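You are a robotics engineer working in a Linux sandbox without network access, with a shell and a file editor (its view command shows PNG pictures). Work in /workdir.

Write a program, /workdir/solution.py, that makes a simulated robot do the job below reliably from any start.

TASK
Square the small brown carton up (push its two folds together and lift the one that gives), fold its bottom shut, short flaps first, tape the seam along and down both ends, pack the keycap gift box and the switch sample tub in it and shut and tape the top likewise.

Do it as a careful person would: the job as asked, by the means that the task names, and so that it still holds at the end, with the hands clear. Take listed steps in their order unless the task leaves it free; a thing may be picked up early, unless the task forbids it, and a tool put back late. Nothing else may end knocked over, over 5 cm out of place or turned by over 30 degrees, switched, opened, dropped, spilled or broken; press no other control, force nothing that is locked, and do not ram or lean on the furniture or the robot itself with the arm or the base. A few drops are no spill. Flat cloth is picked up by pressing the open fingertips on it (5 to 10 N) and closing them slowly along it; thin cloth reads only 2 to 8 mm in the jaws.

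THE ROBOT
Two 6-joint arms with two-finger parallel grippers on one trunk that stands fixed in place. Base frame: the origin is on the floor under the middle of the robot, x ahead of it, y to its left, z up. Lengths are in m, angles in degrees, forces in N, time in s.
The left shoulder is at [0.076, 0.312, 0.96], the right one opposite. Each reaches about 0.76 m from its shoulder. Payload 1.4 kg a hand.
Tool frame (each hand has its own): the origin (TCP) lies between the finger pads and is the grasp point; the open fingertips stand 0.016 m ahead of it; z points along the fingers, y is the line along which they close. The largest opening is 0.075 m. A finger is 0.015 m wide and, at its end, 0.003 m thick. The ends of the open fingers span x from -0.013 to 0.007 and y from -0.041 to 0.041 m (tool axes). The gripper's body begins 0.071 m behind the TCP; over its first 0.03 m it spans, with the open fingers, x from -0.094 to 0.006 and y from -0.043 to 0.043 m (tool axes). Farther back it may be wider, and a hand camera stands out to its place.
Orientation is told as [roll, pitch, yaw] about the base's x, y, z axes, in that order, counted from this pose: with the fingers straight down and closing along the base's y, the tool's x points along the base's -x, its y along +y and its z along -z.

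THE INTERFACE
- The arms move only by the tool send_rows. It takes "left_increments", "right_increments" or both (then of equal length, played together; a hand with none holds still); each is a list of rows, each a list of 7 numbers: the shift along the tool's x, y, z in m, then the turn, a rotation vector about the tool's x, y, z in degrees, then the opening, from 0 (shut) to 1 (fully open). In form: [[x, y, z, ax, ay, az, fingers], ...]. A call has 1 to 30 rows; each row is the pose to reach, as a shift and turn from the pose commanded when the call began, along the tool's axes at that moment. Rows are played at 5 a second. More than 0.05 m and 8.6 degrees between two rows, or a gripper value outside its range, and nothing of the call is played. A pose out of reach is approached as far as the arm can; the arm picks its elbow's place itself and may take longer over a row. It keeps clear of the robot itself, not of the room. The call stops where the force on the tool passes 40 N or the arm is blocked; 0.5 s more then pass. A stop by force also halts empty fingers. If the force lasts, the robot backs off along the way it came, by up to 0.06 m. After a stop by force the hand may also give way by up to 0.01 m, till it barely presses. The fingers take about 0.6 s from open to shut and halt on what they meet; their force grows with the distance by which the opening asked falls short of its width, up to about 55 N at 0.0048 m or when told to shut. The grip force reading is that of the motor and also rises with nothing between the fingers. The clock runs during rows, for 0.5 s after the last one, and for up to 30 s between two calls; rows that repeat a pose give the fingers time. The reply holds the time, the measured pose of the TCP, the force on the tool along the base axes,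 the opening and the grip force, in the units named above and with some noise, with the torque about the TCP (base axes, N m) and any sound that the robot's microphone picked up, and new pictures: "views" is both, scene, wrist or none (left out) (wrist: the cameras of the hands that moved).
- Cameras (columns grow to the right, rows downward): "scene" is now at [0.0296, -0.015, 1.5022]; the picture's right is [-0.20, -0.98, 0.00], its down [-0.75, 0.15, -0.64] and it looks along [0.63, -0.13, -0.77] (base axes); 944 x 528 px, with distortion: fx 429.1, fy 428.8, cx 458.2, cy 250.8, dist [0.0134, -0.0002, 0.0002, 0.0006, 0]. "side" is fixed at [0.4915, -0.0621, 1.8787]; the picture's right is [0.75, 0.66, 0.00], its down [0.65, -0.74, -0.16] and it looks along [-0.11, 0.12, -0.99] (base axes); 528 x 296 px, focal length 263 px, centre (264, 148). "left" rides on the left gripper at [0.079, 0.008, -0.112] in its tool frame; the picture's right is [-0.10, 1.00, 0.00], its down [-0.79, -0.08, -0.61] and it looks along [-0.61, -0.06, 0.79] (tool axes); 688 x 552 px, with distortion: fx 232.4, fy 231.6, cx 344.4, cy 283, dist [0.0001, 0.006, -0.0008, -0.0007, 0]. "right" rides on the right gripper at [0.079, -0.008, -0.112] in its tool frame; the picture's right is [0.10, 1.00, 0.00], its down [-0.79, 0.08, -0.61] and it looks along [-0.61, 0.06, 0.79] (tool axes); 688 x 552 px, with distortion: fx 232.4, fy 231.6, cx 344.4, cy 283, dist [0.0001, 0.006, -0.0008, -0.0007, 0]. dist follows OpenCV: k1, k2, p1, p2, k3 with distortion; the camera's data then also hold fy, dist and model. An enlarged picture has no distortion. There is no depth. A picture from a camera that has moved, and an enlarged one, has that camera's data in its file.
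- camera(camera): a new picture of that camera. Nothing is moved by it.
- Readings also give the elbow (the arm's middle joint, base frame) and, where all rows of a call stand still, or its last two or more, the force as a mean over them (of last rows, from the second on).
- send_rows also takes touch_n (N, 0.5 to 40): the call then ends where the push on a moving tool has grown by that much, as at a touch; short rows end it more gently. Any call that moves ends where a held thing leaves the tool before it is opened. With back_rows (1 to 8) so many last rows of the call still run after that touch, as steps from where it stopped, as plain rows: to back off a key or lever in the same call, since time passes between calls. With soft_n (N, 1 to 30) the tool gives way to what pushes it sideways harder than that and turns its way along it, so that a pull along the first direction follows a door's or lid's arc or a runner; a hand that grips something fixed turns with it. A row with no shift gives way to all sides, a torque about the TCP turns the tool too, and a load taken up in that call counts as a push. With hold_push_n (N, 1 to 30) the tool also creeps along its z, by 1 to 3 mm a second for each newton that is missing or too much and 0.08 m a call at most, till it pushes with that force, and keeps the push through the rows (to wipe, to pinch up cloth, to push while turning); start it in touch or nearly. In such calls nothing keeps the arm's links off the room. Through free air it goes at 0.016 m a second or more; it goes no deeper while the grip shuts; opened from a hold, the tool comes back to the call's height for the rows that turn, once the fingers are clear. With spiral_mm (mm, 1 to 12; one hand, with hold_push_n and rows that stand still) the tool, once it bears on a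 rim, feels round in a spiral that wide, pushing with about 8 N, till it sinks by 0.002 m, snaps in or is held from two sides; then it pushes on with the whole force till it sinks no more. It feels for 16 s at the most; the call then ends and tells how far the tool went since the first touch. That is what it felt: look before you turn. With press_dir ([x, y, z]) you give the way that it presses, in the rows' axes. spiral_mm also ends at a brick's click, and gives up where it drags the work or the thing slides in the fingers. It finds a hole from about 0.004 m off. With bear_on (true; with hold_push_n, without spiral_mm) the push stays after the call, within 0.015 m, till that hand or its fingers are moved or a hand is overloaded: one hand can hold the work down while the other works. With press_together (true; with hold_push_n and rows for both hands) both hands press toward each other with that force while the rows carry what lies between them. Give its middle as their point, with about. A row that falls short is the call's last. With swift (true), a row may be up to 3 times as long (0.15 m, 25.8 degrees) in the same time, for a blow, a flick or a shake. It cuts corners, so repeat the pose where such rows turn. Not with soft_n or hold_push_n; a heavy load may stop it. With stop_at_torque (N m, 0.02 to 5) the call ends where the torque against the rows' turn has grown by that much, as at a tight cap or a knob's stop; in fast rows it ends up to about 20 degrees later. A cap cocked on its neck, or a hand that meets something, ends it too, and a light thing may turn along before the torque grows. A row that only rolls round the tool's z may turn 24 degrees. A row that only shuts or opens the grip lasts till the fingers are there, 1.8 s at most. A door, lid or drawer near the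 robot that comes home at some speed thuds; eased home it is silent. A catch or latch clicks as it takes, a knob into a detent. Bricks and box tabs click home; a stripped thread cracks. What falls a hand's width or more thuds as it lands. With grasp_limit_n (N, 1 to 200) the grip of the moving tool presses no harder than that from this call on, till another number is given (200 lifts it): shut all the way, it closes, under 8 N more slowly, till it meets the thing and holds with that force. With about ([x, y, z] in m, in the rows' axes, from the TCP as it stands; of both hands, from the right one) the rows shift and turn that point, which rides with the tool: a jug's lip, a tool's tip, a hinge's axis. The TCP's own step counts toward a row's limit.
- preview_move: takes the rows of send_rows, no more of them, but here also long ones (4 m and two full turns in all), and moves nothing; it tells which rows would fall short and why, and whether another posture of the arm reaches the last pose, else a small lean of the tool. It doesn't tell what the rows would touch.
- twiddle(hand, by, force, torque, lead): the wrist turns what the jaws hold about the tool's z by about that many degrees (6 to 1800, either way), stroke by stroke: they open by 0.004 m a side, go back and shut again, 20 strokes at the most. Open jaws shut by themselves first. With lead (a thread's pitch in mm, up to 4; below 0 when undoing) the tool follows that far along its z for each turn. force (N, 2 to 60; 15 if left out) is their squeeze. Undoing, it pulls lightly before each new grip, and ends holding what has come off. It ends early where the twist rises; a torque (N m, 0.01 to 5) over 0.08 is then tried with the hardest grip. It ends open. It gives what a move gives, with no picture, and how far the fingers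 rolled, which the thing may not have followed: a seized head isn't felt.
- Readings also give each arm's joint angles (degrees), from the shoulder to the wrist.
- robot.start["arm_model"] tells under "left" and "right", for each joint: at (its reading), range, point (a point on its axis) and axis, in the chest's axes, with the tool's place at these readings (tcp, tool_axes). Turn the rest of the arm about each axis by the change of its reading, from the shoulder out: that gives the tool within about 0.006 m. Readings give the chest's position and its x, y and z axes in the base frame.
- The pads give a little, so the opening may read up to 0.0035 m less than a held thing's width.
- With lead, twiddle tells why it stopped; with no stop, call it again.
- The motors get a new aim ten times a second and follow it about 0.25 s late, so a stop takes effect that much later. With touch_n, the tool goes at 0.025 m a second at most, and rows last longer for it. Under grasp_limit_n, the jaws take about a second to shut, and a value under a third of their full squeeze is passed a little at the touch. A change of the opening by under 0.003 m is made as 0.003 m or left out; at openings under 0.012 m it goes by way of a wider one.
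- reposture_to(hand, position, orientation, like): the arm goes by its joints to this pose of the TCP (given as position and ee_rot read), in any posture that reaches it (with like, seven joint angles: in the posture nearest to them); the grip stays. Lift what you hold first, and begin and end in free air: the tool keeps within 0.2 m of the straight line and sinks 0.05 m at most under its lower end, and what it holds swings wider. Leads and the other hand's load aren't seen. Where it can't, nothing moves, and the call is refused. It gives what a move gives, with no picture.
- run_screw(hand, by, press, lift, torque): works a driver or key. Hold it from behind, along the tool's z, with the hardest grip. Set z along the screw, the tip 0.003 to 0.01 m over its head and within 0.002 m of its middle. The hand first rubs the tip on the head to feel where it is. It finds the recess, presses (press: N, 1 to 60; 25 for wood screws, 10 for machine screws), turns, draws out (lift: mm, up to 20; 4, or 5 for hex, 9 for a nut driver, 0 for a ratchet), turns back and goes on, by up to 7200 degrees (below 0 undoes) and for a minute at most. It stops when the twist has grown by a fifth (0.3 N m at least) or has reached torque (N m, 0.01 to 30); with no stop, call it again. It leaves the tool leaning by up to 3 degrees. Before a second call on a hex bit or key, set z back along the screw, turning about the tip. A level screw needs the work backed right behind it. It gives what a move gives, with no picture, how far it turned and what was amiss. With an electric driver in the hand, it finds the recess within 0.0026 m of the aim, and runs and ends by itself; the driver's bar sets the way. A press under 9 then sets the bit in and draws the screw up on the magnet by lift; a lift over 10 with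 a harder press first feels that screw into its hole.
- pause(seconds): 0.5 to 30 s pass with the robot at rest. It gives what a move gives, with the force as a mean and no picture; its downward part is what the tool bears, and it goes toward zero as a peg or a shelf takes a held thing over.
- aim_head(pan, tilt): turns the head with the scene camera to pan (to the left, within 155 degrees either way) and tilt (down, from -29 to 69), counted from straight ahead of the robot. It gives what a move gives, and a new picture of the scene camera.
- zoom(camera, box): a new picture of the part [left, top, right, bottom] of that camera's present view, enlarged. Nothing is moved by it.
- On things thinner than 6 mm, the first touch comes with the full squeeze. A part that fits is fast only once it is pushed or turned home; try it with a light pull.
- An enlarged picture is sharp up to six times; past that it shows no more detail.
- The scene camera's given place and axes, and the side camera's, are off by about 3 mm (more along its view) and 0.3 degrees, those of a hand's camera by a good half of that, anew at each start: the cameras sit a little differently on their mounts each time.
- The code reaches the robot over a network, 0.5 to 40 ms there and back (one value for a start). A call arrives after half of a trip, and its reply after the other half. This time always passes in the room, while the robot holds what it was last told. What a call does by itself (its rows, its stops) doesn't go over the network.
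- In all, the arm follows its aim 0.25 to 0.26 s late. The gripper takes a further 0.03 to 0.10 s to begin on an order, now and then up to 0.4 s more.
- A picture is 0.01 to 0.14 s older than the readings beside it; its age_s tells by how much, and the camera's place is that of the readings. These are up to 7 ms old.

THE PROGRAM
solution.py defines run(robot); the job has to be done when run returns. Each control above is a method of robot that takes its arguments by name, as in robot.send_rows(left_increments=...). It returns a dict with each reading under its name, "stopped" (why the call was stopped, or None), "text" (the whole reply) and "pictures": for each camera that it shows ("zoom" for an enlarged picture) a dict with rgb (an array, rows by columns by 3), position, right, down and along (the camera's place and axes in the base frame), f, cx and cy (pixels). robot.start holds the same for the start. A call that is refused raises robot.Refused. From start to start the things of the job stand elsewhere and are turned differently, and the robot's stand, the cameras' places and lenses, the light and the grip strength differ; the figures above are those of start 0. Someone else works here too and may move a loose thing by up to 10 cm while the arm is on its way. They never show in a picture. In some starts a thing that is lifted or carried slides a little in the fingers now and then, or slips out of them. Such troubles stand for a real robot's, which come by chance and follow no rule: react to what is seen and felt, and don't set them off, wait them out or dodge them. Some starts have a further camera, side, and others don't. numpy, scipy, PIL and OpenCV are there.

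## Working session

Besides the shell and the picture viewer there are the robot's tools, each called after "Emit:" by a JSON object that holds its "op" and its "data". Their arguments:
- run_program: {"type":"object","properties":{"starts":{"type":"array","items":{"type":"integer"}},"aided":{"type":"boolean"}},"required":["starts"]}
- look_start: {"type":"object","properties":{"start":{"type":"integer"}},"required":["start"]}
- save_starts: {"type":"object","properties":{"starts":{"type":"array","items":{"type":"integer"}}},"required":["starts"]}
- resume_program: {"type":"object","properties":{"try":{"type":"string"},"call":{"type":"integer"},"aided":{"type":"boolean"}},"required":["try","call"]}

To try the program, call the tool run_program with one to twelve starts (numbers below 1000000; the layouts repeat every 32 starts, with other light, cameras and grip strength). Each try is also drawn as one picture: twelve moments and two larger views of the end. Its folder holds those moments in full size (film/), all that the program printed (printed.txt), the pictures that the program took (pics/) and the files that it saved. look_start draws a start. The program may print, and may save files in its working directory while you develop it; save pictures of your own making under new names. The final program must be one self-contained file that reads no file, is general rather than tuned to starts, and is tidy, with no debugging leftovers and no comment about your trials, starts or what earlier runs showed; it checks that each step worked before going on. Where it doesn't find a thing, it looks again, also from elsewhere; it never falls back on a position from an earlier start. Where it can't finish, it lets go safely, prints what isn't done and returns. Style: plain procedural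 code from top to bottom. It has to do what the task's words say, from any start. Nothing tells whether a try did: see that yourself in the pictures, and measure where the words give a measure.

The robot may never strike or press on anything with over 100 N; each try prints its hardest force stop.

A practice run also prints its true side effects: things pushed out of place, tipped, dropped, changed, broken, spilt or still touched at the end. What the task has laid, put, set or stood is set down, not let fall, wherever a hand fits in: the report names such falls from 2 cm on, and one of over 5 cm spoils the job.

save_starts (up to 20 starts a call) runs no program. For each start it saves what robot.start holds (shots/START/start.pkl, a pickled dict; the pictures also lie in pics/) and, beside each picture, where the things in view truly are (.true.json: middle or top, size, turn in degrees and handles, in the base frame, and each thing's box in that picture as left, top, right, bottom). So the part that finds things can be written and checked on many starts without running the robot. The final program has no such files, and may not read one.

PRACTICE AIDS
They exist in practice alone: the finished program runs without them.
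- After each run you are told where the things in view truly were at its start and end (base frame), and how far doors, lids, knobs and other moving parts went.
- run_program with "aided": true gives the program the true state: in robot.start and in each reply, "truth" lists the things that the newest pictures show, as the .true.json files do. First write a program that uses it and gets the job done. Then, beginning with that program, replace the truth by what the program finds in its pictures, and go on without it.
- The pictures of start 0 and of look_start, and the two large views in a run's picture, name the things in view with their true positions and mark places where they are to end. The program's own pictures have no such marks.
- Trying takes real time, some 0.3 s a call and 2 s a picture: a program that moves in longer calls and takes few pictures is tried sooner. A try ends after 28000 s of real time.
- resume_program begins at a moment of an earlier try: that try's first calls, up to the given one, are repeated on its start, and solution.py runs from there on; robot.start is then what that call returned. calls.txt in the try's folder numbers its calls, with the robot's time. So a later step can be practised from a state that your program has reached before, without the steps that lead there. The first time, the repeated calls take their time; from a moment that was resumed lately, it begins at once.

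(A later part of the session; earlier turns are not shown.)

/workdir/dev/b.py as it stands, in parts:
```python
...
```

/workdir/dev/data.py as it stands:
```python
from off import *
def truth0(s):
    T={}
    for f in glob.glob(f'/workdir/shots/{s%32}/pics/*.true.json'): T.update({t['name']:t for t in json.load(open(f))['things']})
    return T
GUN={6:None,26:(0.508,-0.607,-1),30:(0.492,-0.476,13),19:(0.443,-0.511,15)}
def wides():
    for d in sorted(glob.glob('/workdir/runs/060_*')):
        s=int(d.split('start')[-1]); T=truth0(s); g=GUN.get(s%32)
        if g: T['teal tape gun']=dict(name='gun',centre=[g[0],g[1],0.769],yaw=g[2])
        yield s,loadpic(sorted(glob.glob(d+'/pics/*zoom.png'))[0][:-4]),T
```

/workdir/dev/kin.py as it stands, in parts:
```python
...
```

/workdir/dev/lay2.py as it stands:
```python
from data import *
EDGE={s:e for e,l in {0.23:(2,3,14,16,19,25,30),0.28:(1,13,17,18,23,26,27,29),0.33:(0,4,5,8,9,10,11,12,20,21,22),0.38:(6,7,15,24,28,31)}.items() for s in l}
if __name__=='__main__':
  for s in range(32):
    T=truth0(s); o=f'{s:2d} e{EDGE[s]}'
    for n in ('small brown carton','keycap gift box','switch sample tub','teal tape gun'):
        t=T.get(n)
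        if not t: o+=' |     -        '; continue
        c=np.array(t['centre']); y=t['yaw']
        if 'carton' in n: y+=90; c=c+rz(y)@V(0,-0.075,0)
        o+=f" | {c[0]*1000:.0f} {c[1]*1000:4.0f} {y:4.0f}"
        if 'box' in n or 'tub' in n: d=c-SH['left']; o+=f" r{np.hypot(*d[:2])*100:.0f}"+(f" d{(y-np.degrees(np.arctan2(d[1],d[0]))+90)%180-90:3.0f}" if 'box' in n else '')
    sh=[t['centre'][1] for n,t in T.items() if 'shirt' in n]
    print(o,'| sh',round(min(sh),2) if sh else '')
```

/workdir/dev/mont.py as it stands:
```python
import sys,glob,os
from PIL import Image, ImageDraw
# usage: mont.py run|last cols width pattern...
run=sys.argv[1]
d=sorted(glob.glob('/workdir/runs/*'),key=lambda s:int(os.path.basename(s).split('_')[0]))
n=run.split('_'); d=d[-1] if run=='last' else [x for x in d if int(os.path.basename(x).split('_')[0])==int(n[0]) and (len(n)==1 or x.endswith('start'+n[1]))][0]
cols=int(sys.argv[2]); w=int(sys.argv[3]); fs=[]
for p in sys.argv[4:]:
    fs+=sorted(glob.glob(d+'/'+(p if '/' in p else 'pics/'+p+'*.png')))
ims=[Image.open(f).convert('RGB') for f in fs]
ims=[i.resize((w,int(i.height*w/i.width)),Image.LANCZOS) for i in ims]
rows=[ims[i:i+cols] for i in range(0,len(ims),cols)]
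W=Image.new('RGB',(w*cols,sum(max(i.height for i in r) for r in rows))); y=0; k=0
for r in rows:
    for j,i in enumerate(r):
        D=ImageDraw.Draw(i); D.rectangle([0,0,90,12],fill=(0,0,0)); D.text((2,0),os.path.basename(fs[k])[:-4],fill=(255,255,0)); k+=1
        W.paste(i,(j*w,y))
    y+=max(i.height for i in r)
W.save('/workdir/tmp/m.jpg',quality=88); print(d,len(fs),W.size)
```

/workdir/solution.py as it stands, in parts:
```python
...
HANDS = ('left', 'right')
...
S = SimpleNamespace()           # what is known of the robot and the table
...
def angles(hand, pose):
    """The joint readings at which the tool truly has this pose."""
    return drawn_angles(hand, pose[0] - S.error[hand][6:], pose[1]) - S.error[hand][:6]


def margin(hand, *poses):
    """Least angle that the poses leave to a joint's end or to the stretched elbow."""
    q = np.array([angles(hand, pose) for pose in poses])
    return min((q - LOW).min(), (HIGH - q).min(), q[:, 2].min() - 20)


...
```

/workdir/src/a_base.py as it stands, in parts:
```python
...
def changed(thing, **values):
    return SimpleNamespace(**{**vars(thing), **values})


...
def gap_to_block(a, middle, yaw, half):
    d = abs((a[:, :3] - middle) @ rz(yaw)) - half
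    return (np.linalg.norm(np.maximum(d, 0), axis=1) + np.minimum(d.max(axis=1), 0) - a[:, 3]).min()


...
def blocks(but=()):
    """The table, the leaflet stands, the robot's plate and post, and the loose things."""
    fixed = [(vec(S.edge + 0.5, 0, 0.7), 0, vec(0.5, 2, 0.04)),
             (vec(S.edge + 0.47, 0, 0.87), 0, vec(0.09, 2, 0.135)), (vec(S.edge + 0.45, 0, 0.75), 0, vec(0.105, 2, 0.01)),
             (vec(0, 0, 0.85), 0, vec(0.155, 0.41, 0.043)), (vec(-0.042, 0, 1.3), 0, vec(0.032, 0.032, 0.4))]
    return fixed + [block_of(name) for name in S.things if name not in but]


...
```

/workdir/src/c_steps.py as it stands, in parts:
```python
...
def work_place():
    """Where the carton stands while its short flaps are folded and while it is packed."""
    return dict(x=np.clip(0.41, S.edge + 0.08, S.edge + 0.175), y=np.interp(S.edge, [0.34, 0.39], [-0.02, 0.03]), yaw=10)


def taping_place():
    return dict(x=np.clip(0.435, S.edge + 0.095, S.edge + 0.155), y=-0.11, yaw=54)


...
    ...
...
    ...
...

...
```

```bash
    send({'right': [fork(crease, carton.yaw, shear, np.interp(shear, [90, 115], [0.008, 0])) for shear in range(138, 70, -3)]})
    move({'right': [shifted(aim_of('right'), 0.05 * UP + 0.02 * right)]})


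def square_up():
    carton = find('carton', shear=(2, 100))
    if carton.shear < 10:
        crack_open(carton, 17 + 3 * S.tries)
        carton = find('carton', shear=(2, 60))
        check(carton.shear > 10, 'the carton fell flat again')
    if carton.shear < 87:
        open_out(carton, 3 + 8 * S.tries)
    stand_by(*HANDS)
    check(abs(find('carton', shear=(2, 110)).shear - 91) < 4, 'the carton is not square')


# ---------------------------------------------------------------- moving the carton by a long flap

def on_flap(crease, M, slant, way=1, opening=0):
    """The jaws on a long flap; M has the flap's normal as x and the way from its crease to its edge as z."""
    z = -M @ vec(0, sin(slant), cos(slant))
    return crease + 0.04 * M[:, 2], axes(z, way * np.cross(M[:, 0], z)), opening


def stand_up():
    """Takes the lying carton by its upper flap and stands it at the work place with that end up."""
    carton = find('carton', far=(-20, 20))
    goal = changed(carton, **work_place(), lying=False, far=0, near=0)
    (start, _), (end, _) = hinge(carton, 'far'), hinge(goal, 'far')
    below = end[2] - TABLE

    def plan(hand, way, slant, bend):
        grip = on_flap(start + 0.001 * UP, rz(carton.yaw) @ ry(bend - 90), slant, way, 0.8)
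        swing = []
        for k in np.linspace(0, 1, 9):
            M = rz(carton.yaw + k * (goal.yaw - carton.yaw)) @ ry((1 - k) * (bend - 90))
            lowest = min((M @ vec(x, 0, z))[2] for x in (0, -0.15) for z in (-below, FLAP))
            x, y, _ = start + k * (end - start)
            swing.append(on_flap(vec(x - 0.03 * sin(180 * k), y, TABLE + 0.025 - lowest), M, slant, way))
        down, bent, free = (on_flap(end - 0.003 * UP, rz(goal.yaw) @ ry(angle), slant, way) for angle in (0, 18, 3))
        return [shifted(grip, 0.018 * UP, 0.08), shifted(grip, -0.01 * UP, 0.06), grip, *swing, down, bent,
                shifted(free, 0.002 * UP, opening=0.8), shifted(free, back=0.075, opening=0.8)]

    options = [(hand, way, slant, bend) for hand in HANDS for way in (-1, 1) for slant in (-40, -30, -20, 0, 20, 30, 40) for bend in (10, 18, 26)]
    hand, *style = max(options, key=lambda o: min(12, margin(o[0], *plan(*o))) - 0.05 * (abs(o[2]) + o[3]))
    poses = plan(hand, *style)
    stand_by(other(hand))
    travel(hand, poses[0])
    check_unmoved('carton')
    move({hand: poses[1:3]}, step=0.02)
    shut_on(hand, 'the flap', 20, 0.001, 0.008)
    take_along(hand, 'carton', corners_of('carton'))
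    move({hand: poses[3:-4]}, step=0.02)
    S.things['carton'] = goal
    move({hand: poses[-4:-2]}, step=0.008, turn=4)
    release(hand, 0.5)
    move({hand: poses[-2:]})
    stand_by(hand)


def drag_to(place):
    """Takes the standing carton by a long flap and brings it to another place."""
    carton = find('carton', far=(-20, 20), near=(-20, 20))
    if apart(carton, SimpleNamespace(**place)) < 0.02 and abs(carton.yaw - place['yaw']) < 6:
        return
    stages = [changed(carton, **{key: getattr(carton, key) + k * (place[key] - getattr(carton, key)) for key in place})
              for k in np.linspace(0, 1, 5)]
    lift = (0.002 if carton.sealed else 0.012) * UP

    def plan(flap, slant):
        grips = [on_flap(hinge(stage, flap)[0] - 0.001 * UP, rz(stage.yaw), slant) for stage in stages]
        return [shifted(grips[0], back=0.075, opening=0.8), shifted(grips[0], opening=0.8), *(shifted(grip, lift) for grip in grips),
                grips[-1], shifted(grips[-1], back=0.09, opening=0.8)]

    options = [(flap, slant) for flap in ('far', 'near') for slant in (25, 30, 35, 40, 45)]
    poses = plan(*max(options, key=lambda o: min(10, margin('left', *plan(*o))) - 0.1 * o[1]))
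    stand_by('right')
    travel('left', poses[0])
    check_unmoved('carton')
    move({'left': poses[1:2]}, step=0.02)
    shut_on('left', 'the flap', 25, 0.001, 0.008)
    take_along('left', 'carton', corners_of('carton'))
    move({'left': poses[2:-1]}, step=0.012, turn=4)
    S.things['carton'] = stages[-1]
    release('left', 0.8)
    move({'left': poses[-1:]}, step=0.025)
    stand_by('left')
    carton = find('carton', far=(-20, 20), near=(-20, 20))
    check(apart(carton, stages[-1]) < 0.025 and abs(carton.yaw - place['yaw']) < 8, 'the carton did not come along')


def turn_for_taping():
    drag_to(taping_place())


# ---------------------------------------------------------------- folding the flaps

def on_fold(hand, carton, style, angle, radius, out=0, force=0):
    """Shut fingertips on the outside of a flap that stands at this angle."""
    flap, offset, leans, sides, turn = style
    crease, inward = hinge(carton, flap)
    along, normal = np.cross(UP, inward), sin(angle) * UP - cos(angle) * inward
    lean, side = (np.tan(np.radians(np.interp(angle, [0, 90, 150], values))) for values in (leans, sides))
    tip = crease + offset * along + radius * (sin(angle) * inward + cos(angle) * UP) + out * normal
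    R = leaned(hand, tip, axes(lean * inward + side * along - UP, rz(turn) @ -inward), 14)
    tip += (0.002 + 0.01 * abs(R[:, 0] @ normal) + 0.002 * abs(R[:, 1] @ normal)) * normal + 0.003 * R[:, 0]
    return fingertips(hand, tip, R, -force * normal)


def fold_pair(carton, styles, top, hold, radius, force):
    """Both hands fold two facing flaps at once, so that the pushes cancel, and let them spring back."""
    def way(hand, angles, outs=(0, 0), forces=(0, 0, 0)):
        return [on_fold(hand, carton, styles[hand], angle, np.interp(angle, [30, 90], [0.055, radius]),
                        np.interp(angle, [rest, top], outs), np.interp(angle, [0, 10, top], forces)) for angle in angles]

    rest, first = max(30, top - 90), min(getattr(carton, style[0]) for style in styles.values())
    for hand in HANDS:
        travel(hand, on_fold(hand, carton, styles[hand], first, 0.1 if first < 30 else 0.055, 0.035))
    check_unmoved('carton')
    move({hand: [on_fold(hand, carton, styles[hand], first, 0.06, 0.025)] for hand in HANDS}, step=0.02)
    move({hand: way(hand, np.arange(top, first - 16, -6)[::-1], forces=(0, 1.5, force)) for hand in HANDS})
    if hold:
        call('pause', seconds=hold)
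    back = {hand: way(hand, np.linspace(top, rest, 10), outs=(0.015, 0)) for hand in HANDS}
    move({hand: back[hand] + [shifted(back[hand][-1], back=0.04)] for hand in HANDS})


def fold_short_flaps():
    """Folds the short flaps so far past flat that they stay down."""
    drag_to(work_place())
    carton = find('carton', left=(-20, 110), right=(-20, 110))
    fold_pair(carton, {hand: (hand, 0, (34, 32, 17), (0, 0, 0), 0) for hand in HANDS}, 152 + 3 * S.tries, 10, 0.05, 4)
    S.things['carton'] = changed(carton, left=92, right=92)
    stand_by(*HANDS)
    carton = find('carton', left=(-20, 110), right=(-20, 110))
    check(min(carton.left, carton.right) > 84, 'a short flap stands up again')


def astride_seam(carton, opening, up=0, force=0):
    """The open left fingertips, one on each long flap."""
    R = rpy(0, -35, carton.yaw - 90)
    tip = at(carton, hinge(carton, 'far')[0][2] + 0.004 + up) + 0.07 * heading(carton.yaw + 90)
    return fingertips('left', tip - 0.007 * R[:, 0], R, -force * UP, opening)


def beside_seam(carton, up=0, force=0):
    """The shut left fingertips on the far long flap, leaning out of the tape gun's way."""
    Y = rz(carton.yaw)
    z = unit(Y @ vec(-1.6, -1, -1))
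    R = axes(z, np.cross(Y[:, 0], z))
    return fingertips('left', at(carton, hinge(carton, 'far')[0][2] + 0.002 + up) + Y @ vec(0.058, 0.07, 0), R, -force * UP)


def fold_long_flaps():
    """Folds the long flaps in and holds them shut with the left hand."""
    carton = find('carton', far=(-20, 95), near=(-20, 95))
    if min(carton.far, carton.near) < 30:
        styles = {'left': ('far', -0.015, (15, 12, 0), (40, 30, 0), 90), 'right': ('near', -0.015, (18, 14, 0), (0, 0, 0), -90)}
        fold_pair(carton, styles, 90, 0, 0.044, 5)
        S.things['carton'] = changed(carton, far=42, near=42)
        stand_by(*HANDS)
        carton = find('carton', far=(-20, 95), near=(-20, 95))
        check(min(carton.far, carton.near) > 28, 'a long flap did not fold')
    travel('left', astride_seam(carton, 1, 0.065))
    move({'left': [astride_seam(carton, 1, 0, 9), astride_seam(carton, 0.5, 0, 9)]}, step=0.006)
    move({'left': [astride_seam(carton, 0.5, -0.004, 16)]}, step=0.005)
    S.things['carton'] = changed(carton, far=90, near=90)
    check(tip_of('left')[2] < hinge(carton, 'far')[0][2] + 0.014, 'the long flaps do not shut')
E
cat > src/d_tape.py <<'E'
# ---------------------------------------------------------------- the tape gun

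# The grip for taping, in the gun's axes: the hand's camera is toward the roller.
GUN_GRIP, GUN_HAND = vec(-0.045, -0.0175, 0), rpy(0, -20, 0) @ rz(180)
GUN_WEIGHT, GUN_BALANCE = 3.6, vec(0.035, -0.003, 0)


def gun_pose(roller, G, force=0 * UP, weight=GUN_WEIGHT):
    """The right hand's pose that has the roller here, pushing with this force; G has the gun's axes."""
    return loaded('right', (roller + G @ (GUN_GRIP - ROLLER), G @ GUN_HAND, 0),
                  (weight * UP, roller + G @ (GUN_BALANCE - ROLLER)), (force, roller))


def on_gun(gun, point):
    return at(gun, TABLE + SIZE['gun'][2] / 2) + rz(gun.yaw) @ point


def steering_grip(gun):
    return on_gun(gun, vec(-0.07, -0.0175, -0.003)), rpy(0, -28, gun.yaw), 0.6


def taping_grip(gun):
    return on_gun(gun, GUN_GRIP), rz(gun.yaw) @ GUN_HAND, 0.6


def grip_gun(grip_of):
    """Takes hold of the lying gun's handle, after a last look from just above it."""
    for _ in range(4):
        gun = S.things['gun']
        travel('right', shifted(grip_of(gun), 0.06 * UP))
        S.things['gun'] = sighting('gun', 'right') or sighting('gun') or gun
        if apart(S.things['gun'], gun) < 0.012:
            break
    gun = S.things['gun']
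    move({'right': [shifted(grip_of(gun), 0.04 * UP), grip_of(gun)]}, step=0.015)
    shut_on('right', 'the tape gun', 200, 0.014, 0.026)
    return gun


def leave_gun():
    release('right', 0.6)
    move({'right': [shifted(aim_of('right'), back=0.07)]})


def steer_gun(gun, goal):
    """Slides the gun, held by its handle, over the table."""
    rolls = [on_gun(thing, ROLL) for thing in (gun, goal)]
    way = []
    for k in np.linspace(0, 1, 12):
        yaw = gun.yaw + k * (goal.yaw - gun.yaw)
        x, y, _ = rolls[0] + k * (rolls[1] - rolls[0]) - rz(yaw) @ ROLL
        way.append(shifted(steering_grip(changed(gun, x=x, y=y, yaw=yaw)), 0.003 * UP * (k < 1), opening=0))
    move({'right': way})
    S.things['gun'] = goal
    leave_gun()
    stand_by('right')
    gun = find('gun')
    check(apart(gun, goal) < 0.025 and abs(gun.yaw - goal.yaw) < 12, 'the tape gun did not come along')


def ready_gun():
    """Turns the gun on the table so that the hand can take it the way it is used."""
    find('gun')
    gun = grip_gun(steering_grip)
    S.gun_home = S.gun_home or gun
    roll = vec(min(0.5, S.edge + 0.19), on_gun(gun, ROLL)[1], 0)

    def turned(yaw):
        x, y, _ = roll - rz(yaw) @ ROLL
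        return changed(gun, x=x, y=y, yaw=yaw)

    def worth(goal):
        return min(12, margin('right', steering_grip(goal), taping_grip(goal), shifted(taping_grip(goal), 0.09 * UP))) - 0.01 * goal.yaw

    steer_gun(gun, max(map(turned, range(30, 100, 5)), key=worth))


def take_gun():
    gun = grip_gun(taping_grip)
    body = [(ROLLER + z * UP, 0.013) for z in (-0.018, 0.018)] + [(ROLL + 0.03 * heading(a), 0.027) for a in range(0, 360, 60)]
    body += [(vec(x, -0.0175, 0), 0.015) for x in (-0.14, -0.1)]
    take_along('right', 'gun', [np.r_[on_gun(gun, point), radius] for point, radius in body])
    move({'right': [gun_pose(on_gun(gun, ROLLER) + 0.08 * UP, rz(gun.yaw))]}, step=0.015)


def lay_gun_down():
    gun = S.things['gun']
    roller, G = on_gun(gun, ROLLER), rz(gun.yaw)
    travel('right', gun_pose(roller + 0.08 * UP, G), but=['gun'])
    move({'right': [gun_pose(roller + 0.012 * UP, G)]}, step=0.015)
    move({'right': [gun_pose(roller, G, weight=0)]}, step=0.004)
    leave_gun()


def put_gun_back():
    find('gun')
    steer_gun(grip_gun(steering_grip), S.gun_home)


def tape_seam(carton):
    """Rolls the tape up the right end, along the seam and down the left end, and cuts it there."""
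    Q, top = rz(carton.yaw + 90), at(carton, hinge(carton, 'far')[0][2] + 0.002)
    end, bias = 0.1255, np.zeros(3)

    def pose(x, z, tilt, force=(0, 0)):
        G = Q @ ry(tilt) @ np.array([[0, -1, 0], [0, 0, 1], [-1, 0, 0]])
        return gun_pose(top + Q @ (vec(x, 0, z) + bias), G, Q @ vec(force[0], 0, force[1]))

    def roll_to(x, z, tilt, force=(0, 0), tries=1, near=0.005):
        """Brings the roller to x along the seam and z above the top; what it trails is made up for."""
        free = vec(force[0] == 0, 1, force[1] == 0)
        for _ in range(tries):
            move({'right': [pose(x, z, tilt, force)]}, step=0.006, turn=3)
            p, R = tool('right')
            miss = free * (vec(x, 0, z) - Q.T @ (p + R @ GUN_HAND.T @ (ROLLER - GUN_GRIP) - top))
            bias[:] = np.clip(bias + 0.6 * miss, -0.03, 0.03) * (0.5 + 0.5 * free)
            if abs(miss).max() < near:
                break

    def tape_came(where):
        check('rip' in S.heard, f'no tape was laid {where}')
        S.heard = ''

    travel('right', pose(-end - 0.025, 0.03, -10), but=['gun'])
    roll_to(-end - 0.02, -0.055, -10, tries=2)
    S.heard = ''
    roll_to(-end, -0.055, -10, (5, 0))
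    roll_to(-end, -0.02, -10, (5, 0))
    roll_to(-end, -0.012, -8, (1.2, 0))
    tape_came('on the first end')
    roll_to(-end, 0.014, -5, (0.6, 0), tries=4)
    roll_to(-0.1, 0.012, -3, (0, -0.7), tries=3, near=0.008)
    for x in (-0.085, -0.04, 0):
        roll_to(x, 0.012, -3, (0, -6))
    tape_came('on the seam')
    move({'left': [astride_seam(carton, 0.5, 0.012), shifted(astride_seam(carton, 0.3, 0.03), 0.03 * Q[:, 0])]}, step=0.01)
    travel('left', beside_seam(carton, 0.025), but=['gun'])
    move({'left': [beside_seam(carton, 0, 14)]}, step=0.008)
    for x, tilt in ((0.04, 15), (0.07, 35), (0.09, 48)):
        roll_to(x, 0.012, tilt, (0, -6))
    roll_to(0.106, 0.012, 50, (0, -6), tries=2, near=0.004)
    roll_to(0.108, 0.012, 50, (0, -2))
    tape_came("on the seam's second half")
    roll_to(end, 0, 50, (-0.5, -0.5))
    roll_to(end, -0.008, 50, (-1.5, 0), tries=2, near=0.004)
    for z in (-0.008, -0.03, -0.05):
        roll_to(end, z, 50, (-5, 0))
    laid = 'rip' in S.heard
    for tilt in (43, 36, 29, 22):
        roll_to(end, -0.06, tilt, (-5, 0))
        if 'snap' in S.heard:
            break
    roll_to(end + 0.02, -0.06, tilt)
    move({'right': [pose(end + 0.03, -0.06, 45), pose(end + 0.05, 0.04, 45)]})
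    move({'left': [beside_seam(carton, 0.05)]}, step=0.01)
    check(laid, 'no tape was laid on the second end')
    check('snap' in S.heard, 'the tape was not cut')


def shut_and_tape():
    fold_long_flaps()
    take_gun()
    tape_seam(S.things['carton'])
    lay_gun_down()
    stand_by(*HANDS)
    carton = find('carton', far=(20, 95), near=(20, 95))
    check(min(carton.far, carton.near) > 80, 'the tape does not hold the flaps')


# ---------------------------------------------------------------- turning the carton over

def slide_to(carton, goal):
    """Two fingertips on the shut top slide the carton over the table."""
    def on_top(hand, k, up=0, force=0):
        Y = rz(carton.yaw + k * (goal.yaw - carton.yaw))
        tip = (1 - k) * at(carton, 0) + k * at(goal, 0) + SIDE[hand] * Y @ vec(0.04, 0.08, 0)
        tip[2] = hinge(carton, 'far')[0][2] + 0.002 + up
        out = heading(bearing(tip - shoulder(hand)))
        R = leaned(hand, tip, axes(0.3 * (out - SIDE[hand] * Y[:, 1]) - UP, -out), 14)
        return fingertips(hand, tip - 0.005 * R[:, 0], R, -force * UP)

    for hand in HANDS:
        travel(hand, on_top(hand, 0, 0.03))
    move({hand: [on_top(hand, 0, 0, 4)] for hand in HANDS}, step=0.006)
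    send({hand: [on_top(hand, k, 0, 4) for k in np.linspace(0.04, 1.2, 28)] for hand in HANDS})
    move({hand: [on_top(hand, 1.2, 0.04)] for hand in HANDS}, step=0.01)
    S.things['carton'] = goal


def on_end(hand, pivot, yaw, gap, squeeze=0, weight=0):
    """Shut fingertips on an end wall, on the axis through the pivot."""
    lean, swing, turn = (-45, 15, -30) if hand == 'left' else (42, 30, 70)
    inward = -SIDE[hand] * heading(yaw + 90)
    tip = pivot - (0.1135 + gap) * inward
    R = leaned(hand, tip, axes(rz(yaw) @ ry(-swing) @ rx(lean) @ -UP, -heading(yaw)) @ rz(turn), 8)
    return fingertips(hand, tip - 0.007 * np.sign(R[:, 0] @ inward) * R[:, 0], R, squeeze * inward + weight * UP)


def tip_over():
    """Lifts the carton between two fingertips, so that it swings round, and lays it down with its open end toward the robot."""
    carton = find('carton')
    goal = changed(carton, **work_place())
    if abs(carton.yaw - goal.yaw) > 12:
        slide_to(carton, changed(goal, y=-0.04))
        stand_by(*HANDS)
        carton = find('carton')
    start = at(carton, TABLE + 0.104) - 0.025 * heading(carton.yaw)
    end = vec(max(0.45, S.edge + 0.085), -0.03, TABLE + 0.103)
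    high = end + vec(-0.04, 0, 0.063)

    def carried(a, b, yaws, count):
        send({hand: [on_end(hand, a + k * (b - a), np.interp(k, [0, 1], yaws), gap, 5, 0.45) for k in np.arange(1, count + 1) / count]
              for hand in HANDS})

    for hand in HANDS:
        travel(hand, on_end(hand, start + 0.02 * UP, carton.yaw, 0.04))
    check_unmoved('carton')
    move({hand: [on_end(hand, start, carton.yaw, 0.012)] for hand in HANDS}, step=0.02)
    gap = 0
    for _ in range(5):
        move({hand: [on_end(hand, start, carton.yaw, gap, 5)] for hand in HANDS}, step=0.005)
        slack = np.mean([(on_end(hand, start, carton.yaw, gap)[0] - tool(hand)[0]) @ heading(carton.yaw + 90) * SIDE[hand] for hand in HANDS])
        gap -= slack
        if slack < 0.002:
            break
    check(gap > -0.015, 'the fingertips do not meet the carton')
    carried(start, high, (carton.yaw, goal.yaw), 30)
    call('pause', seconds=3)
    carried(high, end, (goal.yaw, goal.yaw), 12)
    move({hand: [on_end(hand, end, goal.yaw, 0.012), on_end(hand, end + 0.03 * UP, goal.yaw, 0.05)] for hand in HANDS}, step=0.008)
    x, y, _ = end + 0.024 * heading(goal.yaw)
    S.things['carton'] = changed(goal, x=x, y=y, lying=True, sealed=True, shear=90, **dict.fromkeys(FLAPS, 0))
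    stand_by(*HANDS)


# ---------------------------------------------------------------- packing

def pack(name, across, lean):
    """Lowers an item down the carton's middle and sets it on the floor, so far across."""
    carton = find('carton', **dict.fromkeys(FLAPS, (-20, 20)))
    find(name)
    pick_up(name, (0, -4, 4), (0,) if name == 'tub' else (0, -4, 4))
    floor = at(carton, TABLE + 2 * BOARD + SIZE[name][2] - 0.012)

    def plan(turn):
        R = turn_by(-lean * heading(carton.yaw + 90)) @ rpy(0, 0, carton.yaw + turn)
        way = [floor + z * UP + x * heading(carton.yaw) for x, z in ((0, 0.2), (0, 0.05), (across, 0.045), (across, 0.01), (across, 0.001))]
        return [(p, leaned('left', p + 0.016 * R[:, 2], R, 4), 0) for p in way]

    poses = max(plan(90), plan(-90), key=lambda poses: margin('left', *poses))
    travel('left', poses[0], but=[name])
    check_unmoved('carton')
    move({'left': poses[1:4]}, step=0.012)
    move({'left': poses[4:]}, step=0.004)
    check(jaws('left') > 0.045, f'the {name} has slipped out')
    release('left', 0.82)
    del S.things[name]
    move({'left': [shifted(pose, opening=0.82) for pose in poses[2::-1]]}, step=0.015)
    stand_by('left')


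def pack_gift_box():
    pack('gift box', 0.037, 5)


def pack_tub():
    pack('tub', -0.032, 0)
E
cat > src/e_run.py <<'E'
# ---------------------------------------------------------------- the job

STEPS = (('looking round', survey),
         ('making room', make_room),
         ('squaring the carton up', square_up),
         ('standing the carton bottom up', stand_up),
         ("folding the bottom's short flaps", fold_short_flaps),
         ('turning the carton for taping', turn_for_taping),
         ('turning the tape gun', ready_gun),
         ('shutting and taping the bottom', shut_and_tape),
         ('tipping the carton over', tip_over),
         ('standing the carton upright', stand_up),
         ('packing the gift box', pack_gift_box),
         ('packing the tub', pack_tub),
         ("folding the top's short flaps", fold_short_flaps),
         ('turning the carton for taping', turn_for_taping),
         ('shutting and taping the top', shut_and_tape),
         ('putting the tape gun back', put_gun_back))


def let_go():
    """Sets down what the hands hold and takes them away."""
    for hand in HANDS:
        try:
            S.sent[hand] = reading(hand)
            if S.held[hand] and jaws(hand) > 0.001:
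                if S.held[hand] == 'gun':
                    move({hand: [shifted(aim_of(hand), 0.08 * UP)]}, step=0.01)
                    lay_gun_down()
                else:
                    p, R, _ = aim_of(hand)
                    drop = min(p[2] + R[2] @ ball[:3] for ball in S.load[hand]) - TABLE
                    move({hand: [shifted(aim_of(hand), -max(drop, 0) * UP)]}, step=0.01)
        except Trouble as trouble:
            print(f'While setting down: {trouble}.')
        try:
            if S.held[hand] or jaws(hand) > 0.001:
                release(hand, max(S.opening[hand], 0.82))
            move({hand: [shifted(aim_of(hand), 0.02 * UP, 0.05)]}, step=0.015)
            stand_by(hand)
        except Trouble as trouble:
            print(f'While taking the {hand} hand away: {trouble}.')


def attempt(words, step):
    for S.tries in range(3):
        try:
            step()
            return True
        except Trouble as trouble:
            print(f'While {words}: {trouble}.')
            let_go()
    return False


def begin(robot):
    S.robot, S.reply, S.heard, S.things, S.edge, S.gun_home = robot, robot.start, '', {}, 0.2, None
    S.error = {hand: np.zeros(14) for hand in HANDS}
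    S.sent = {hand: reading(hand) for hand in HANDS}
    S.opening = {hand: min(1, jaws(hand) / 0.075) for hand in HANDS}
    S.held, S.load = dict.fromkeys(HANDS), {hand: [] for hand in HANDS}


def run(robot):
    begin(robot)
    for done, (words, step) in enumerate(STEPS):
        if not attempt(words, step):
            print('Not done: ' + ', '.join(words for words, _ in STEPS[done:]) + '.')
            return
    print('The carton is packed and taped shut.')
E
cat >> src/a_base.py <<'E'


def stand_by(*hands):
    """Takes the hands up and aside, clear of the carton."""
    for hand in hands:
        if SIDE[hand] * aim_of(hand)[0][1] < 0.39 or aim_of(hand)[0][2] < 1:
            travel(hand, (vec(0.3, 0.42 * SIDE[hand], 1.02), rpy(0, -12, 15 * SIDE[hand]), S.opening[hand]))
E
cat > dev/shim.py <<'E'


# ======== DEV SHIM
import pickle, time, base64, traceback
np.set_printoptions(precision=4, suppress=True, linewidth=200)
D = SimpleNamespace(n=0, log=[], known={}, states={}, step=0, pics=0)
LONG = {'carton': 'small brown carton', 'gift box': 'keycap gift box', 'tub': 'switch sample tub', 'gun': 'teal tape gun'}
_call, _sighting, _solve = call, sighting, solve_error
def state():
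    d = {k: v for k, v in vars(S).items() if k not in ('robot', 'reply', 'head')}
    if hasattr(S, 'head'): d['head'] = {**S.head, 'rgb': S.head['rgb'].shape}
    return pickle.dumps((d, D.step, D.known))
def call(control, **kw):
    D.states[D.n] = D.states.get(D.n) or state()
    t0 = time.time(); D.n += 1; r = _call(control, **kw)
    D.known.update({t['name']: {**t, 'n': D.n} for t in r.get('truth') or [] if 'shirt' not in t['name']})
    D.log.append((D.n, control, kw, {k: v for k, v in r.items() if k != 'pictures'}, time.time() - t0, [f.name for f in traceback.extract_stack()[-6:-1]]))
    odd = [l[:200] for l in r['text'].split('\n') if l.startswith(('stopped', 'the ', 'left hand', 'right hand')) and 'stops so far' not in l]
    if r.get('stopped') or odd: print(f'[{D.n}] >>', r.get('stopped'), odd)
    return r
def status():
    return ' '.join(''.join(w[0] for w in n.replace('back', 'K').split()[3:]) + f"={t['now']:.0f}" for n, t in sorted(D.known.items(), key=lambda a: a[0].split()[::-1]) if 'moves' in t and abs(t['now']) > 1.5)
def true_of(name):
    t = D.known.get(LONG[name])
    if not t or t['n'] != D.n: return ''
    c, yaw = np.array(t['centre']), t['yaw']
    if name == 'carton':
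        w = D.known.get('small brown carton left wall', {}).get('now', 2); yaw += 90; g = S.things['carton']
        if g.lying and not g.sealed: c = c - 0.075 * cos(w) * heading(yaw + 90)
        elif not g.lying:
            if g.sealed: yaw += 180
            c = c + 0.0768 * heading(yaw - (90 - w)) * (-1 if g.sealed else 1); yaw = wrap(yaw, 180)
    return f" T {c[0]*1000:.0f},{c[1]*1000:.0f},{c[2]*1000:.0f} y{yaw:.0f}" + (f" t{t['tilt']}" if t['tilt'] else '') + (' ' + status() if name == 'carton' else '')
_fit = fit
def fit(picture, name, guess, window, turn, spans={}):
    t = _fit(picture, name, guess, window, turn, spans); D.log.append((D.n, 'fit', name, guess, t, spans, picture['shown'].shape, cv2.imencode('.png', picture['shown'])[1], {k: picture[k] for k in ('position', 'right', 'down', 'along')}, S.edge))
    if name in S.things or name != 'carton': tr = true_of(name)
    else: tr = ''
    print(f"[{D.n}] {'w ' if 'reading' in picture else ''}{name} {t.x*1000:.0f},{t.y*1000:.0f} y{t.yaw:.0f}", *(f'{k[0]}{getattr(t, k):.0f}' for k in spans), f"v{t.in_view:.2f} e{t.edges:.2f} c{t.colour:.2f}".replace('0.', '.') + tr)
    return t
def solve_error(hand, views, scene):
    m = _solve(hand, views, scene); print(hand, (S.error[hand] * np.repeat([1, 1000, 1], [6, 6, 2])).round(1), round(m, 2)); return m
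def show(tag, *hands):
    f = lambda v, n=0: ','.join(f'{x:.{n}f}' for x in v)
    for h in hands: print(f"[{D.n}] {tag} {h[0]} tip={f(tip_of(h)*1000)} d={f((tool(h)[0]-aim_of(h)[0])*1000)} F={f(S.reply[h+'_wrist_force'])} o={jaws(h)*1000:.1f}")
def peek(tag='', cam='scene'):
    call('camera', camera=cam); print(f'[{D.n}] {tag}', true_of('carton'))
FIRST, LAST, RESUME, BODY, TRIES = 0, 99, None, None, 3
def run(robot):
    begin(robot); first = FIRST
    if RESUME:
        D.n, blob = RESUME; d, step, D.known = pickle.loads(base64.b64decode(blob)); vars(S).update(d); first = FIRST or step
        S.head = {**S.head, 'rgb': np.zeros(S.head['rgb'], np.uint8)}
    try:
        if BODY: S.tries = 0; BODY()
        for D.step in range(first, min(LAST + 1, len(STEPS))):
            words, step = STEPS[D.step]; D.states[D.n] = state(); print(f"== {D.step} [{D.n}] t{S.reply['t']:.0f} {words}")
            if TRIES == 1: S.tries = 0; step()
            elif not attempt(words, step): print('GAVE UP'); break
        else: D.step += 1; print(f"== END [{D.n}] t{S.reply['t']:.0f}")
    except Exception as e:
        print('EXC', repr(e), [f'{f.name}:{f.lineno}' for f in traceback.extract_tb(e.__traceback__)][1:])
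    finally:
        D.states[D.n] = state(); pickle.dump((D.log, D.states), open('log.pkl', 'wb'))
E
cat > dev/b.py <<'E'
"""b.py [final] [FIRST=..] [LAST=..] [TRIES=1] [from RUN CALL] [extra.py]  -> solution.py"""
import sys,glob,pickle,base64,os
def rundir(n):
    d=sorted(glob.glob('/workdir/runs/*')); n=str(n).split('_')
    return [x for x in d if int(os.path.basename(x).split('_')[0])==int(n[0]) and (len(n)==1 or x.endswith('start'+n[1]))][0]
def source(): return '\n\n'.join(open(f).read() for f in sorted(glob.glob('/workdir/src/*.py')))
if __name__=='__main__':
    a=sys.argv[1:]; s=source()
    if 'final' not in a:
        s+=open('/workdir/dev/shim.py').read()
        for i,x in enumerate(a):
            if '=' in x: s+=x+'\n'
            if x.endswith('.py'): s+=open('/workdir/dev/'+x).read()
            if x=='from':
                n=int(a[i+2]); s+=f"RESUME=({n},{base64.b64encode(pickle.load(open(rundir(a[i+1])+'/log.pkl','rb'))[1][n])!r})\n"
    compile(s,'solution.py','exec'); open('/workdir/solution.py','w').write(s)
E
cat > dev/kin.py <<'E'
"""kin.py START...: kinematic run of src with stubbed vision; prints the least margin / clearances for each step"""
import sys,time,traceback
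from b import source
from data import truth0
from lay2 import EDGE
exec(compile(source(),'src','exec'))
NS=SimpleNamespace; R={}
CARTON={9:(.505,-.2,0),11:(.505,-.1,0),21:(.48,-.2,0)}
def layout(s):
    T=truth0(s); o={}; t=T.get('small brown carton')
    x,y,yaw=CARTON[s] if not t else (*(np.array(t['centre'])+rz(t['yaw']+90)@vec(0,-0.075,0))[:2],t['yaw']+90)
    o['carton']=NS(x=x,y=y,yaw=yaw,shear=2,lying=True,sealed=False,far=0,left=0,near=0,right=0)
    for n,l in (('gift box','keycap gift box'),('tub','switch sample tub'),('gun','teal tape gun')):
        t=T.get(l); o[n]=NS(x=t['centre'][0],y=t['centre'][1],yaw=t['yaw']) if t else NS(x=EDGE[s]+0.22,y=y-0.34,yaw=10)
    return o
def call(control,**k):
    if control=='send_rows':
        n=0
        for h in HANDS:
            rows=k.get(h+'_increments')
            if rows is None: continue
            a,A=np.zeros(3),np.eye(3); n=len(rows)
            for w in rows:
                b,B=np.array(w[:3]),turn_by(w[3:6]); assert np.linalg.norm(b-a)<0.05 and np.linalg.norm(turn_of(B@A.T))<8.6,'long row'; a,A=b,B
        R['t']+=0.2*n+0.5
    R['t']+=k.get('seconds',0); S.heard+='rip snap'
    return {'stopped':None,'text':''}
_send=send
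def send(rows,**k):
    for i in range(0,len(next(iter(rows.values())))):
        B={h:balls(h,rows[h][i] if h in rows else aim_of(h)) for h in HANDS}; who=[f.name for f in traceback.extract_stack() if f.filename=='src' and f.name not in('move','set_jaws')][-1]
        def note(key,v):
            if v<R['low'].get((key,who),9e9): R['low'][key,who]=v
        note('arms',gap_between(*B.values())*1000-30)
        for h in rows:
            note('reach'+h[0],margin(h,rows[h][i])-3); note('room'+h[0],min(gap_to_block(B[h],*b) for b in blocks(S.things)[1:])*1000-15)
            if who not in('pick_up','make_room','pack'):
                for n in S.things:
                    if n!='carton' and n!=S.held[h] and not(n=='gun' and 'gun' in who): note(n[:3]+h[0],gap_to_block(B[h],*block_of(n))*1000-8)
    _send(rows,**k)
reading=lambda h:S.sent[h]
jaws=lambda h:0.05
def shut_on(h,*a): set_jaws(h,0)
def sighting(name,hand=None,turn=0,**spans): return changed(S.things[name],in_view=1,**({'shear':30} if turn==4 else {}))
_check=check
def check(g,c): _check(g or 'fingertips do not' in c,c)
for s in map(int,sys.argv[1:]) if sys.argv[1:] else range(32):
    S.things,S.edge,S.gun_home,S.heard,S.tries=layout(s),EDGE[s]+0.005,None,'',0; S.error={h:np.zeros(14) for h in HANDS}; S.opening=dict.fromkeys(HANDS,1); S.held,S.load=dict.fromkeys(HANDS),{h:[] for h in HANDS}
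    S.sent={h:(vec(0.17,0.58*SIDE[h],1.03),rpy(0,-10,65*SIDE[h])) for h in HANDS}; R['t']=0; o=[]; t0=time.time()
    for i,(w,f) in enumerate(STEPS):
        if i==0: continue
        R['low']={}
        try: f()
        except Exception as e: o.append(f'\n    {i} FAIL {e} '+str([f'{x.name}' for x in traceback.extract_tb(e.__traceback__) if x.filename=='src'])); break
        finally: o+=[f'{i}:{k[0]}@{k[1]}={v:.0f}' for k,v in R['low'].items() if v<0 and k[1]!='travel']
    print(s,EDGE[s],f"t{R['t']:.0f}",*o,flush=True)
E
cd dev; time python3 kin.py 18 3 0 7
```

```text
18 0.28 t100 
    3 FAIL the left hand cannot reach ['stand_up', 'move', 'send', 'check'] 3:reachl@stand_up=-18
3 0.23 t68 2:gifl@crack_open=-2 
    3 FAIL the left hand cannot reach ['stand_up', 'move', 'send', 'check'] 3:reachl@stand_up=-16 3:rooml@stand_up=-26
0 0.33 t101 
    3 FAIL the left hand cannot reach ['stand_up', 'move', 'send', 'check'] 3:reachl@stand_up=-14
7 0.38 t95 1:tubl@release=-9 
    3 FAIL the left hand cannot reach ['stand_up', 'move', 'send', 'check'] 3:reachl@stand_up=-7
real	0m5.144s
user	0m5.177s
sys	0m0.080s
```

```bash
cd /workdir; grep -h "standup(" runs/04[2-9]*/solution.py runs/058*/solution.py | grep -v def | cut -c1-220; grep -h "^('" runs/04[2-9]*/printed.txt runs/058*/printed.txt; cd dev; cat > t3.py <<'E'
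import sys; sys.argv=['kin','99']
src=open('kin.py').read().split('for s in map')[0]; exec(src)
S.error={h:np.zeros(14) for h in HANDS}
body=source().split('def stand_up():')[1].split("    poses = plan(hand")[0]
for (x,y,yaw),P in (((0.477,-0.24,1),(0.41,-0.02,10)),((0.477,-0.24,1),(0.41,-0.12,10)),((0.477,-0.24,1),(0.41,-0.12,45)),((0.40,-0.15,-5),(0.41,-0.02,10))):
    find=lambda *a,**k:NS(x=x,y=y,yaw=yaw,shear=90,lying=True,sealed=False,far=0,left=0,near=0,right=0); work_place=lambda:dict(zip(('x','y','yaw'),P))
    exec('def f():'+body+"    print(hand,style,[round(margin(hand,p)) for p in plan(hand,*style)]); w=min(plan(hand,*style),key=lambda p:margin(hand,p)); print(angles(hand,w).round())"); f()
E
python3 t3.py
```

```text
        standup(K,yaw,V(0.45,-0.02,TABLE),45)
        standup(K,thing('small brown carton')['yaw']+90,c,yaw,bend=14)
        standup(K,thing('small brown carton')['yaw']+90,c,yaw,bend=14)
        c=V(S.edge+0.115,-0.02,TABLE); standup(K0,y0,c,10,0.1035,14)
('left', 1, 30, 10) 9.975989777504026
('left', 1, 30, 10) 9.73935685974331
('left', 1, 40, 18) 9.1
('left', 1, 30, 10) 10.0
left [-1, 40, 10] [18, 18, 19, 19, 10, 2, -5, -10, -13, -14, -14, -12, -12, -12, -12, -6]
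[ 36.  18.  96.  25.  73. 132.]
left [-1, 30, 10] [15, 16, 17, 17, 6, -3, -10, -16, -19, -21, -22, -21, -21, -21, -22, -18]
[ 41.  39.  59.  53.  78. 140.]
left [1, 40, 10] [36, 33, 39, 39, 52, 54, 50, 42, 37, 35, 38, 44, 51, 49, 50, 46]
[ 74.  49. 106. -55. 124. -78.]
left [-1, 30, 10] [15, 8, 16, 18, 8, 0, -6, -10, -12, -13, -12, -11, -11, -9, -11, -6]
[ 37.  14.  94.  37.  81. 131.]
```

```bash
cd /workdir; grep -B3 -h "standup(" runs/049*/solution.py runs/048*/solution.py| tail -9 | cut -c1-250; cd dev; sed -i 's/print(hand,style,/hand,style=\\"left\\",(1,30,10); print(hand,style,/' t3.py; python3 t3.py
```

```text
    """jaws on the long flap whose crease is at K; M: the carton's axes; b: how far the flap is bent outward"""
    Fm=M@ry(b); z=Fm@V(0,-np.sin(np.radians(beta)),-np.cos(np.radians(beta)))
    return (K+deep*Fm[:,2]-back*z,frame(z,sg*np.cross(Fm[:,0],z)),o)
def standup(K0,y0,c1,y1,tall=0.176,bend=18):
--
        play({'right':chain('right',[(S.cmd['right'][0]+0.06*UP+0.05*ex,S.cmd['right'][1])])})
        yaw=thing('small brown carton')['yaw']+90; boxes((A+0.125*ex+0.075*UP,yaw,(0.127,0.127,0.08))); travel('right',V(0.3,-0.45,1.0),rpy(0,-15,0))
        c,yaw=V(S.edge+0.155,-0.11,TABLE),54
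        standup(K,thing('small brown carton')['yaw']+90,c,yaw,bend=14)
left (1, 30, 10) [40, 41, 41, 41, 49, 55, 56, 51, 44, 34, 24, 1, 20, -48, 7, -16]
[ 28.  65. -27. 136.  56. -46.]
left (1, 30, 10) [40, 41, 41, 41, 49, 51, 41, 29, 12, -15, -32, -51, -39, -89, -48, -56]
[ 36.  67. -69. 171.  57. -35.]
left (1, 30, 10) [40, 41, 41, 41, 44, 42, 27, 7, -10, -12, -7, 12, 25, 22, 24, 21]
[ 55.  56.   8.  84. 107. -11.]
left (1, 30, 10) [28, 22, 27, 36, 50, 56, 64, 61, 49, 38, 27, 1, 20, -48, 7, -16]
[ 28.  65. -27. 136.  56. -46.]
```

```bash
cd /workdir/dev; cat > ed.py <<'E'
"""helpers for editing src"""
def sub(f,a,b,n=1):
    p=f'/workdir/src/{f}'; import glob; p=glob.glob(p+'*')[0]; s=open(p).read(); assert s.count(a)>=1 and (n==0 or s.count(a)==n),(s.count(a),a); open(p,'w').write(s.replace(a,b))
def cut(f,a,b,new):
    import glob; p=glob.glob(f'/workdir/src/{f}*')[0]; s=open(p).read(); i=s.index(a); j=s.index(b,i+1) if b else len(s); open(p,'w').write(s[:i]+new+s[j:])
E
python3 - <<'E'
from ed import *
sub('c','stands it at the work place with that end up','stands it with that end up')
sub('c',"goal = changed(carton, **work_place(), lying=False, far=0, near=0)","goal = changed(carton, **(work_place() if carton.sealed else taping_place()), lying=False, far=0, near=0)")
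E
time python3 kin.py 18 3 0 7
```

```text
18 0.28 t615 3:rooml@stand_up=-9 4:arms@fold_pair=-4 6:gunr@release=-34 7:arms@fold_pair=-9 7:roomr@roll_to=-22 10:reachl@pack=-2 11:reachl@pack=-3 12:arms@fold_pair=-5 14:arms@fold_pair=-7 14:roomr@roll_to=-25 14:roomr@tape_seam=-24 15:gunr@release=-34
3 0.23 t581 2:gifl@crack_open=-2 3:rooml@stand_up=-38 4:arms@fold_pair=-4 6:gunr@release=-34 7:arms@fold_pair=-8 7:roomr@roll_to=-27 7:roomr@tape_seam=-27 9:rooml@stand_up=-5 9:rooml@release=-5 10:reachl@pack=-2 11:rooml@pick_up=-7 11:reachl@pack=-3 12:arms@fold_pair=-5 14:arms@fold_pair=-7 14:roomr@roll_to=-32 14:roomr@tape_seam=-27 15:gunr@release=-34
0 0.33 t418 4:arms@fold_pair=-4 6:gunr@release=-34 7:arms@fold_pair=-9 10:reachl@pack=-3 
    11 FAIL the left hand cannot reach ['pack_tub', 'pack', 'travel', 'check']
7 0.38 t149 1:tubl@release=-9 
    4 FAIL the right hand cannot reach ['fold_short_flaps', 'fold_pair', 'move', 'send', 'check'] 4:arms@fold_pair=-4 4:reachr@fold_pair=-8
real	0m24.068s
user	0m24.030s
sys	0m0.035s
```

```bash
cd /workdir/dev; cat > t3.py <<'E'
import sys; starts=sys.argv[1:]
src=open('kin.py').read()
src=src.replace("            if who not in(","""            for j,b in enumerate(blocks(S.things)[1:]):
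                g=gap_to_block(B[h],*b)
                if g<0.008 and g<R.setdefault('w',{}).get((who,h,j,R['t']//150),(9,))[0]: k_=min(range(len(B[h])),key=lambda k:gap_to_block(B[h][k:k+1],*b)); R['w'][who,h,j,R['t']//150]=(round(g,3),k_,len(B[h]),B[h][k_].round(3).tolist(),rows[h][i][0].round(3).tolist())
            if who=='pack' and (i==0 or i==len(rows[h])-1): print('pack',rows[h][i][0].round(3),angles(h,rows[h][i]).round(),round(np.degrees(np.arccos(-rows[h][i][1][2,2]))))
            if who not in(""")
src+="    [print('   ',k,v) for k,v in R.pop('w',{}).items()]\n"
exec(src)
E
python3 t3.py 3 18 | cut -c1-200
```

```text
pack [ 0.41  -0.02   0.959] [ 47.  52.  34.  84.  95. -33.] 11
pack [ 0.446 -0.014  0.781] [ 43.  70.  40.  67.  94. -37.] 5
pack [ 0.446 -0.014  0.778] [ 43.  70.  40.  66.  94. -37.] 5
pack [ 0.446 -0.014  0.772] [ 43.  71.  41.  65.  94. -37.] 5
pack [ 0.446 -0.014  0.787] [ 43.  70.  39.  68.  94. -37.] 5
pack [ 0.41  -0.02   0.971] [ 47.  53.  29.  87.  95. -33.] 12
pack [ 0.41  -0.02   0.965] [ 46.  52.  32.  85.  91. -34.] 11
pack [ 0.378 -0.026  0.787] [ 49.  60.  59.  61.  90. -31.] 0
pack [ 0.378 -0.026  0.784] [ 49.  60.  59.  61.  90. -31.] 0
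pack [ 0.378 -0.026  0.778] [ 49.  61.  59.  60.  90. -31.] 0
pack [ 0.378 -0.026  0.793] [ 49.  60.  58.  62.  90. -31.] 0
pack [ 0.41  -0.02   0.977] [ 46.  52.  28.  88.  91. -34.] 11
3 0.23 t581 2:gifl@crack_open=-2 3:rooml@stand_up=-38 4:arms@fold_pair=-4 6:gunr@release=-34 7:arms@fold_pair=-8 7:roomr@roll_to=-27 7:roomr@tape_seam=-27 9:rooml@stand_up=-5 9:rooml@release=-5 10:rea
    ('travel', 'left', 2, 0.0) (np.float64(0.003), 5, 37, [0.162, -0.062, 0.912, 0.018], [0.242, -0.105, 0.933])
    ('stand_up', 'left', 2, 0.0) (np.float64(-0.023), 7, 37, [0.137, -0.132, 0.888, 0.018], [0.258, -0.116, 0.902])
    ('roll_to', 'right', 0, 1.0) (np.float64(-0.012), 28, 47, [0.6, -0.253, 0.999, 0.027], [0.563, -0.231, 1.072])
    ('tape_seam', 'right', 3, 1.0) (np.float64(-0.012), 35, 47, [0.019, 0.009, 1.217, 0.041], [0.164, 0.061, 1.106])
    ('travel', 'right', 3, 1.0) (np.float64(-0.003), 35, 47, [0.028, -0.033, 1.238, 0.041], [0.169, 0.034, 1.129])
    ('travel', 'right', 0, 3.0) (np.float64(-0.015), 28, 47, [0.603, -0.256, 0.993, 0.027], [0.567, -0.234, 1.066])
    ('roll_to', 'right', 0, 3.0) (np.float64(-0.015), 28, 47, [0.603, -0.256, 0.988, 0.027], [0.566, -0.234, 1.06])
    ('roll_to', 'right', 2, 3.0) (np.float64(-0.017), 1, 47, [0.144, -0.07, 0.896, 0.02], [0.205, 0.057, 0.929])
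    ('tape_seam', 'right', 2, 3.0) (np.float64(-0.012), 1, 47, [0.119, -0.077, 0.901, 0.02], [0.18, 0.051, 0.932])
    ('tape_seam', 'right', 3, 3.0) (np.float64(-0.012), 35, 47, [0.019, 0.01, 1.144, 0.041], [0.164, 0.062, 1.033])
    ('travel', 'right', 3, 3.0) (np.float64(-0.004), 35, 47, [0.027, -0.019, 1.143, 0.041], [0.174, 0.033, 1.034])
pack [ 0.41  -0.02   0.959] [ 47.  52.  34.  84.  95. -33.] 11
pack [ 0.446 -0.014  0.781] [ 43.  70.  40.  67.  94. -37.] 5
pack [ 0.446 -0.014  0.778] [ 43.  70.  40.  66.  94. -37.] 5
pack [ 0.446 -0.014  0.772] [ 43.  71.  41.  65.  94. -37.] 5
pack [ 0.446 -0.014  0.787] [ 43.  70.  39.  68.  94. -37.] 5
pack [ 0.41  -0.02   0.971] [ 47.  53.  29.  87.  95. -33.] 12
pack [ 0.41  -0.02   0.965] [ 46.  52.  32.  85.  91. -34.] 11
pack [ 0.378 -0.026  0.787] [ 49.  60.  59.  61.  90. -31.] 0
pack [ 0.378 -0.026  0.784] [ 49.  60.  59.  61.  90. -31.] 0
pack [ 0.378 -0.026  0.778] [ 49.  61.  59.  60.  90. -31.] 0
pack [ 0.378 -0.026  0.793] [ 49.  60.  58.  62.  90. -31.] 0
pack [ 0.41  -0.02   0.977] [ 46.  52.  28.  88.  91. -34.] 11
18 0.28 t615 3:rooml@stand_up=-9 4:arms@fold_pair=-4 6:gunr@release=-34 7:arms@fold_pair=-9 7:roomr@roll_to=-22 10:reachl@pack=-2 11:reachl@pack=-3 12:arms@fold_pair=-5 14:arms@fold_pair=-7 14:roomr@r
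    ('stand_up', 'left', 2, 0.0) (np.float64(0.006), 33, 37, [0.167, -0.067, 0.94, 0.043], [0.342, -0.208, 0.901])
    ('roll_to', 'right', 0, 1.0) (np.float64(-0.007), 28, 47, [0.645, -0.253, 1.0, 0.027], [0.608, -0.231, 1.072])
    ('travel', 'right', 0, 3.0) (np.float64(-0.01), 28, 47, [0.648, -0.256, 0.994, 0.027], [0.611, -0.234, 1.067])
    ('roll_to', 'right', 0, 3.0) (np.float64(-0.01), 28, 47, [0.648, -0.256, 0.989, 0.027], [0.611, -0.234, 1.061])
    ('tape_seam', 'right', 2, 3.0) (np.float64(-0.009), 1, 47, [0.163, -0.079, 0.9, 0.02], [0.223, 0.049, 0.933])
```

```bash
cd /workdir/dev; python3 - <<'E'
from data import *
for s in (3,18,23,16):
    for n,t in truth0(s).items():
        if 'leaf' in n or 'stand' in n or 'holder' in n: print(s,n,t.get('centre'),t.get('size'))
E
python3 mont.py 60_14 1 800 '*zoom'
```

```text
18 macro pad leaflet [0.721, -0.2, 0.873] [0.42, 0.193, 0.265]
16 mould leaflet [0.671, 0.26, 0.873] [0.42, 0.193, 0.265]
/workdir/runs/060_start14 1 (800, 443)
```

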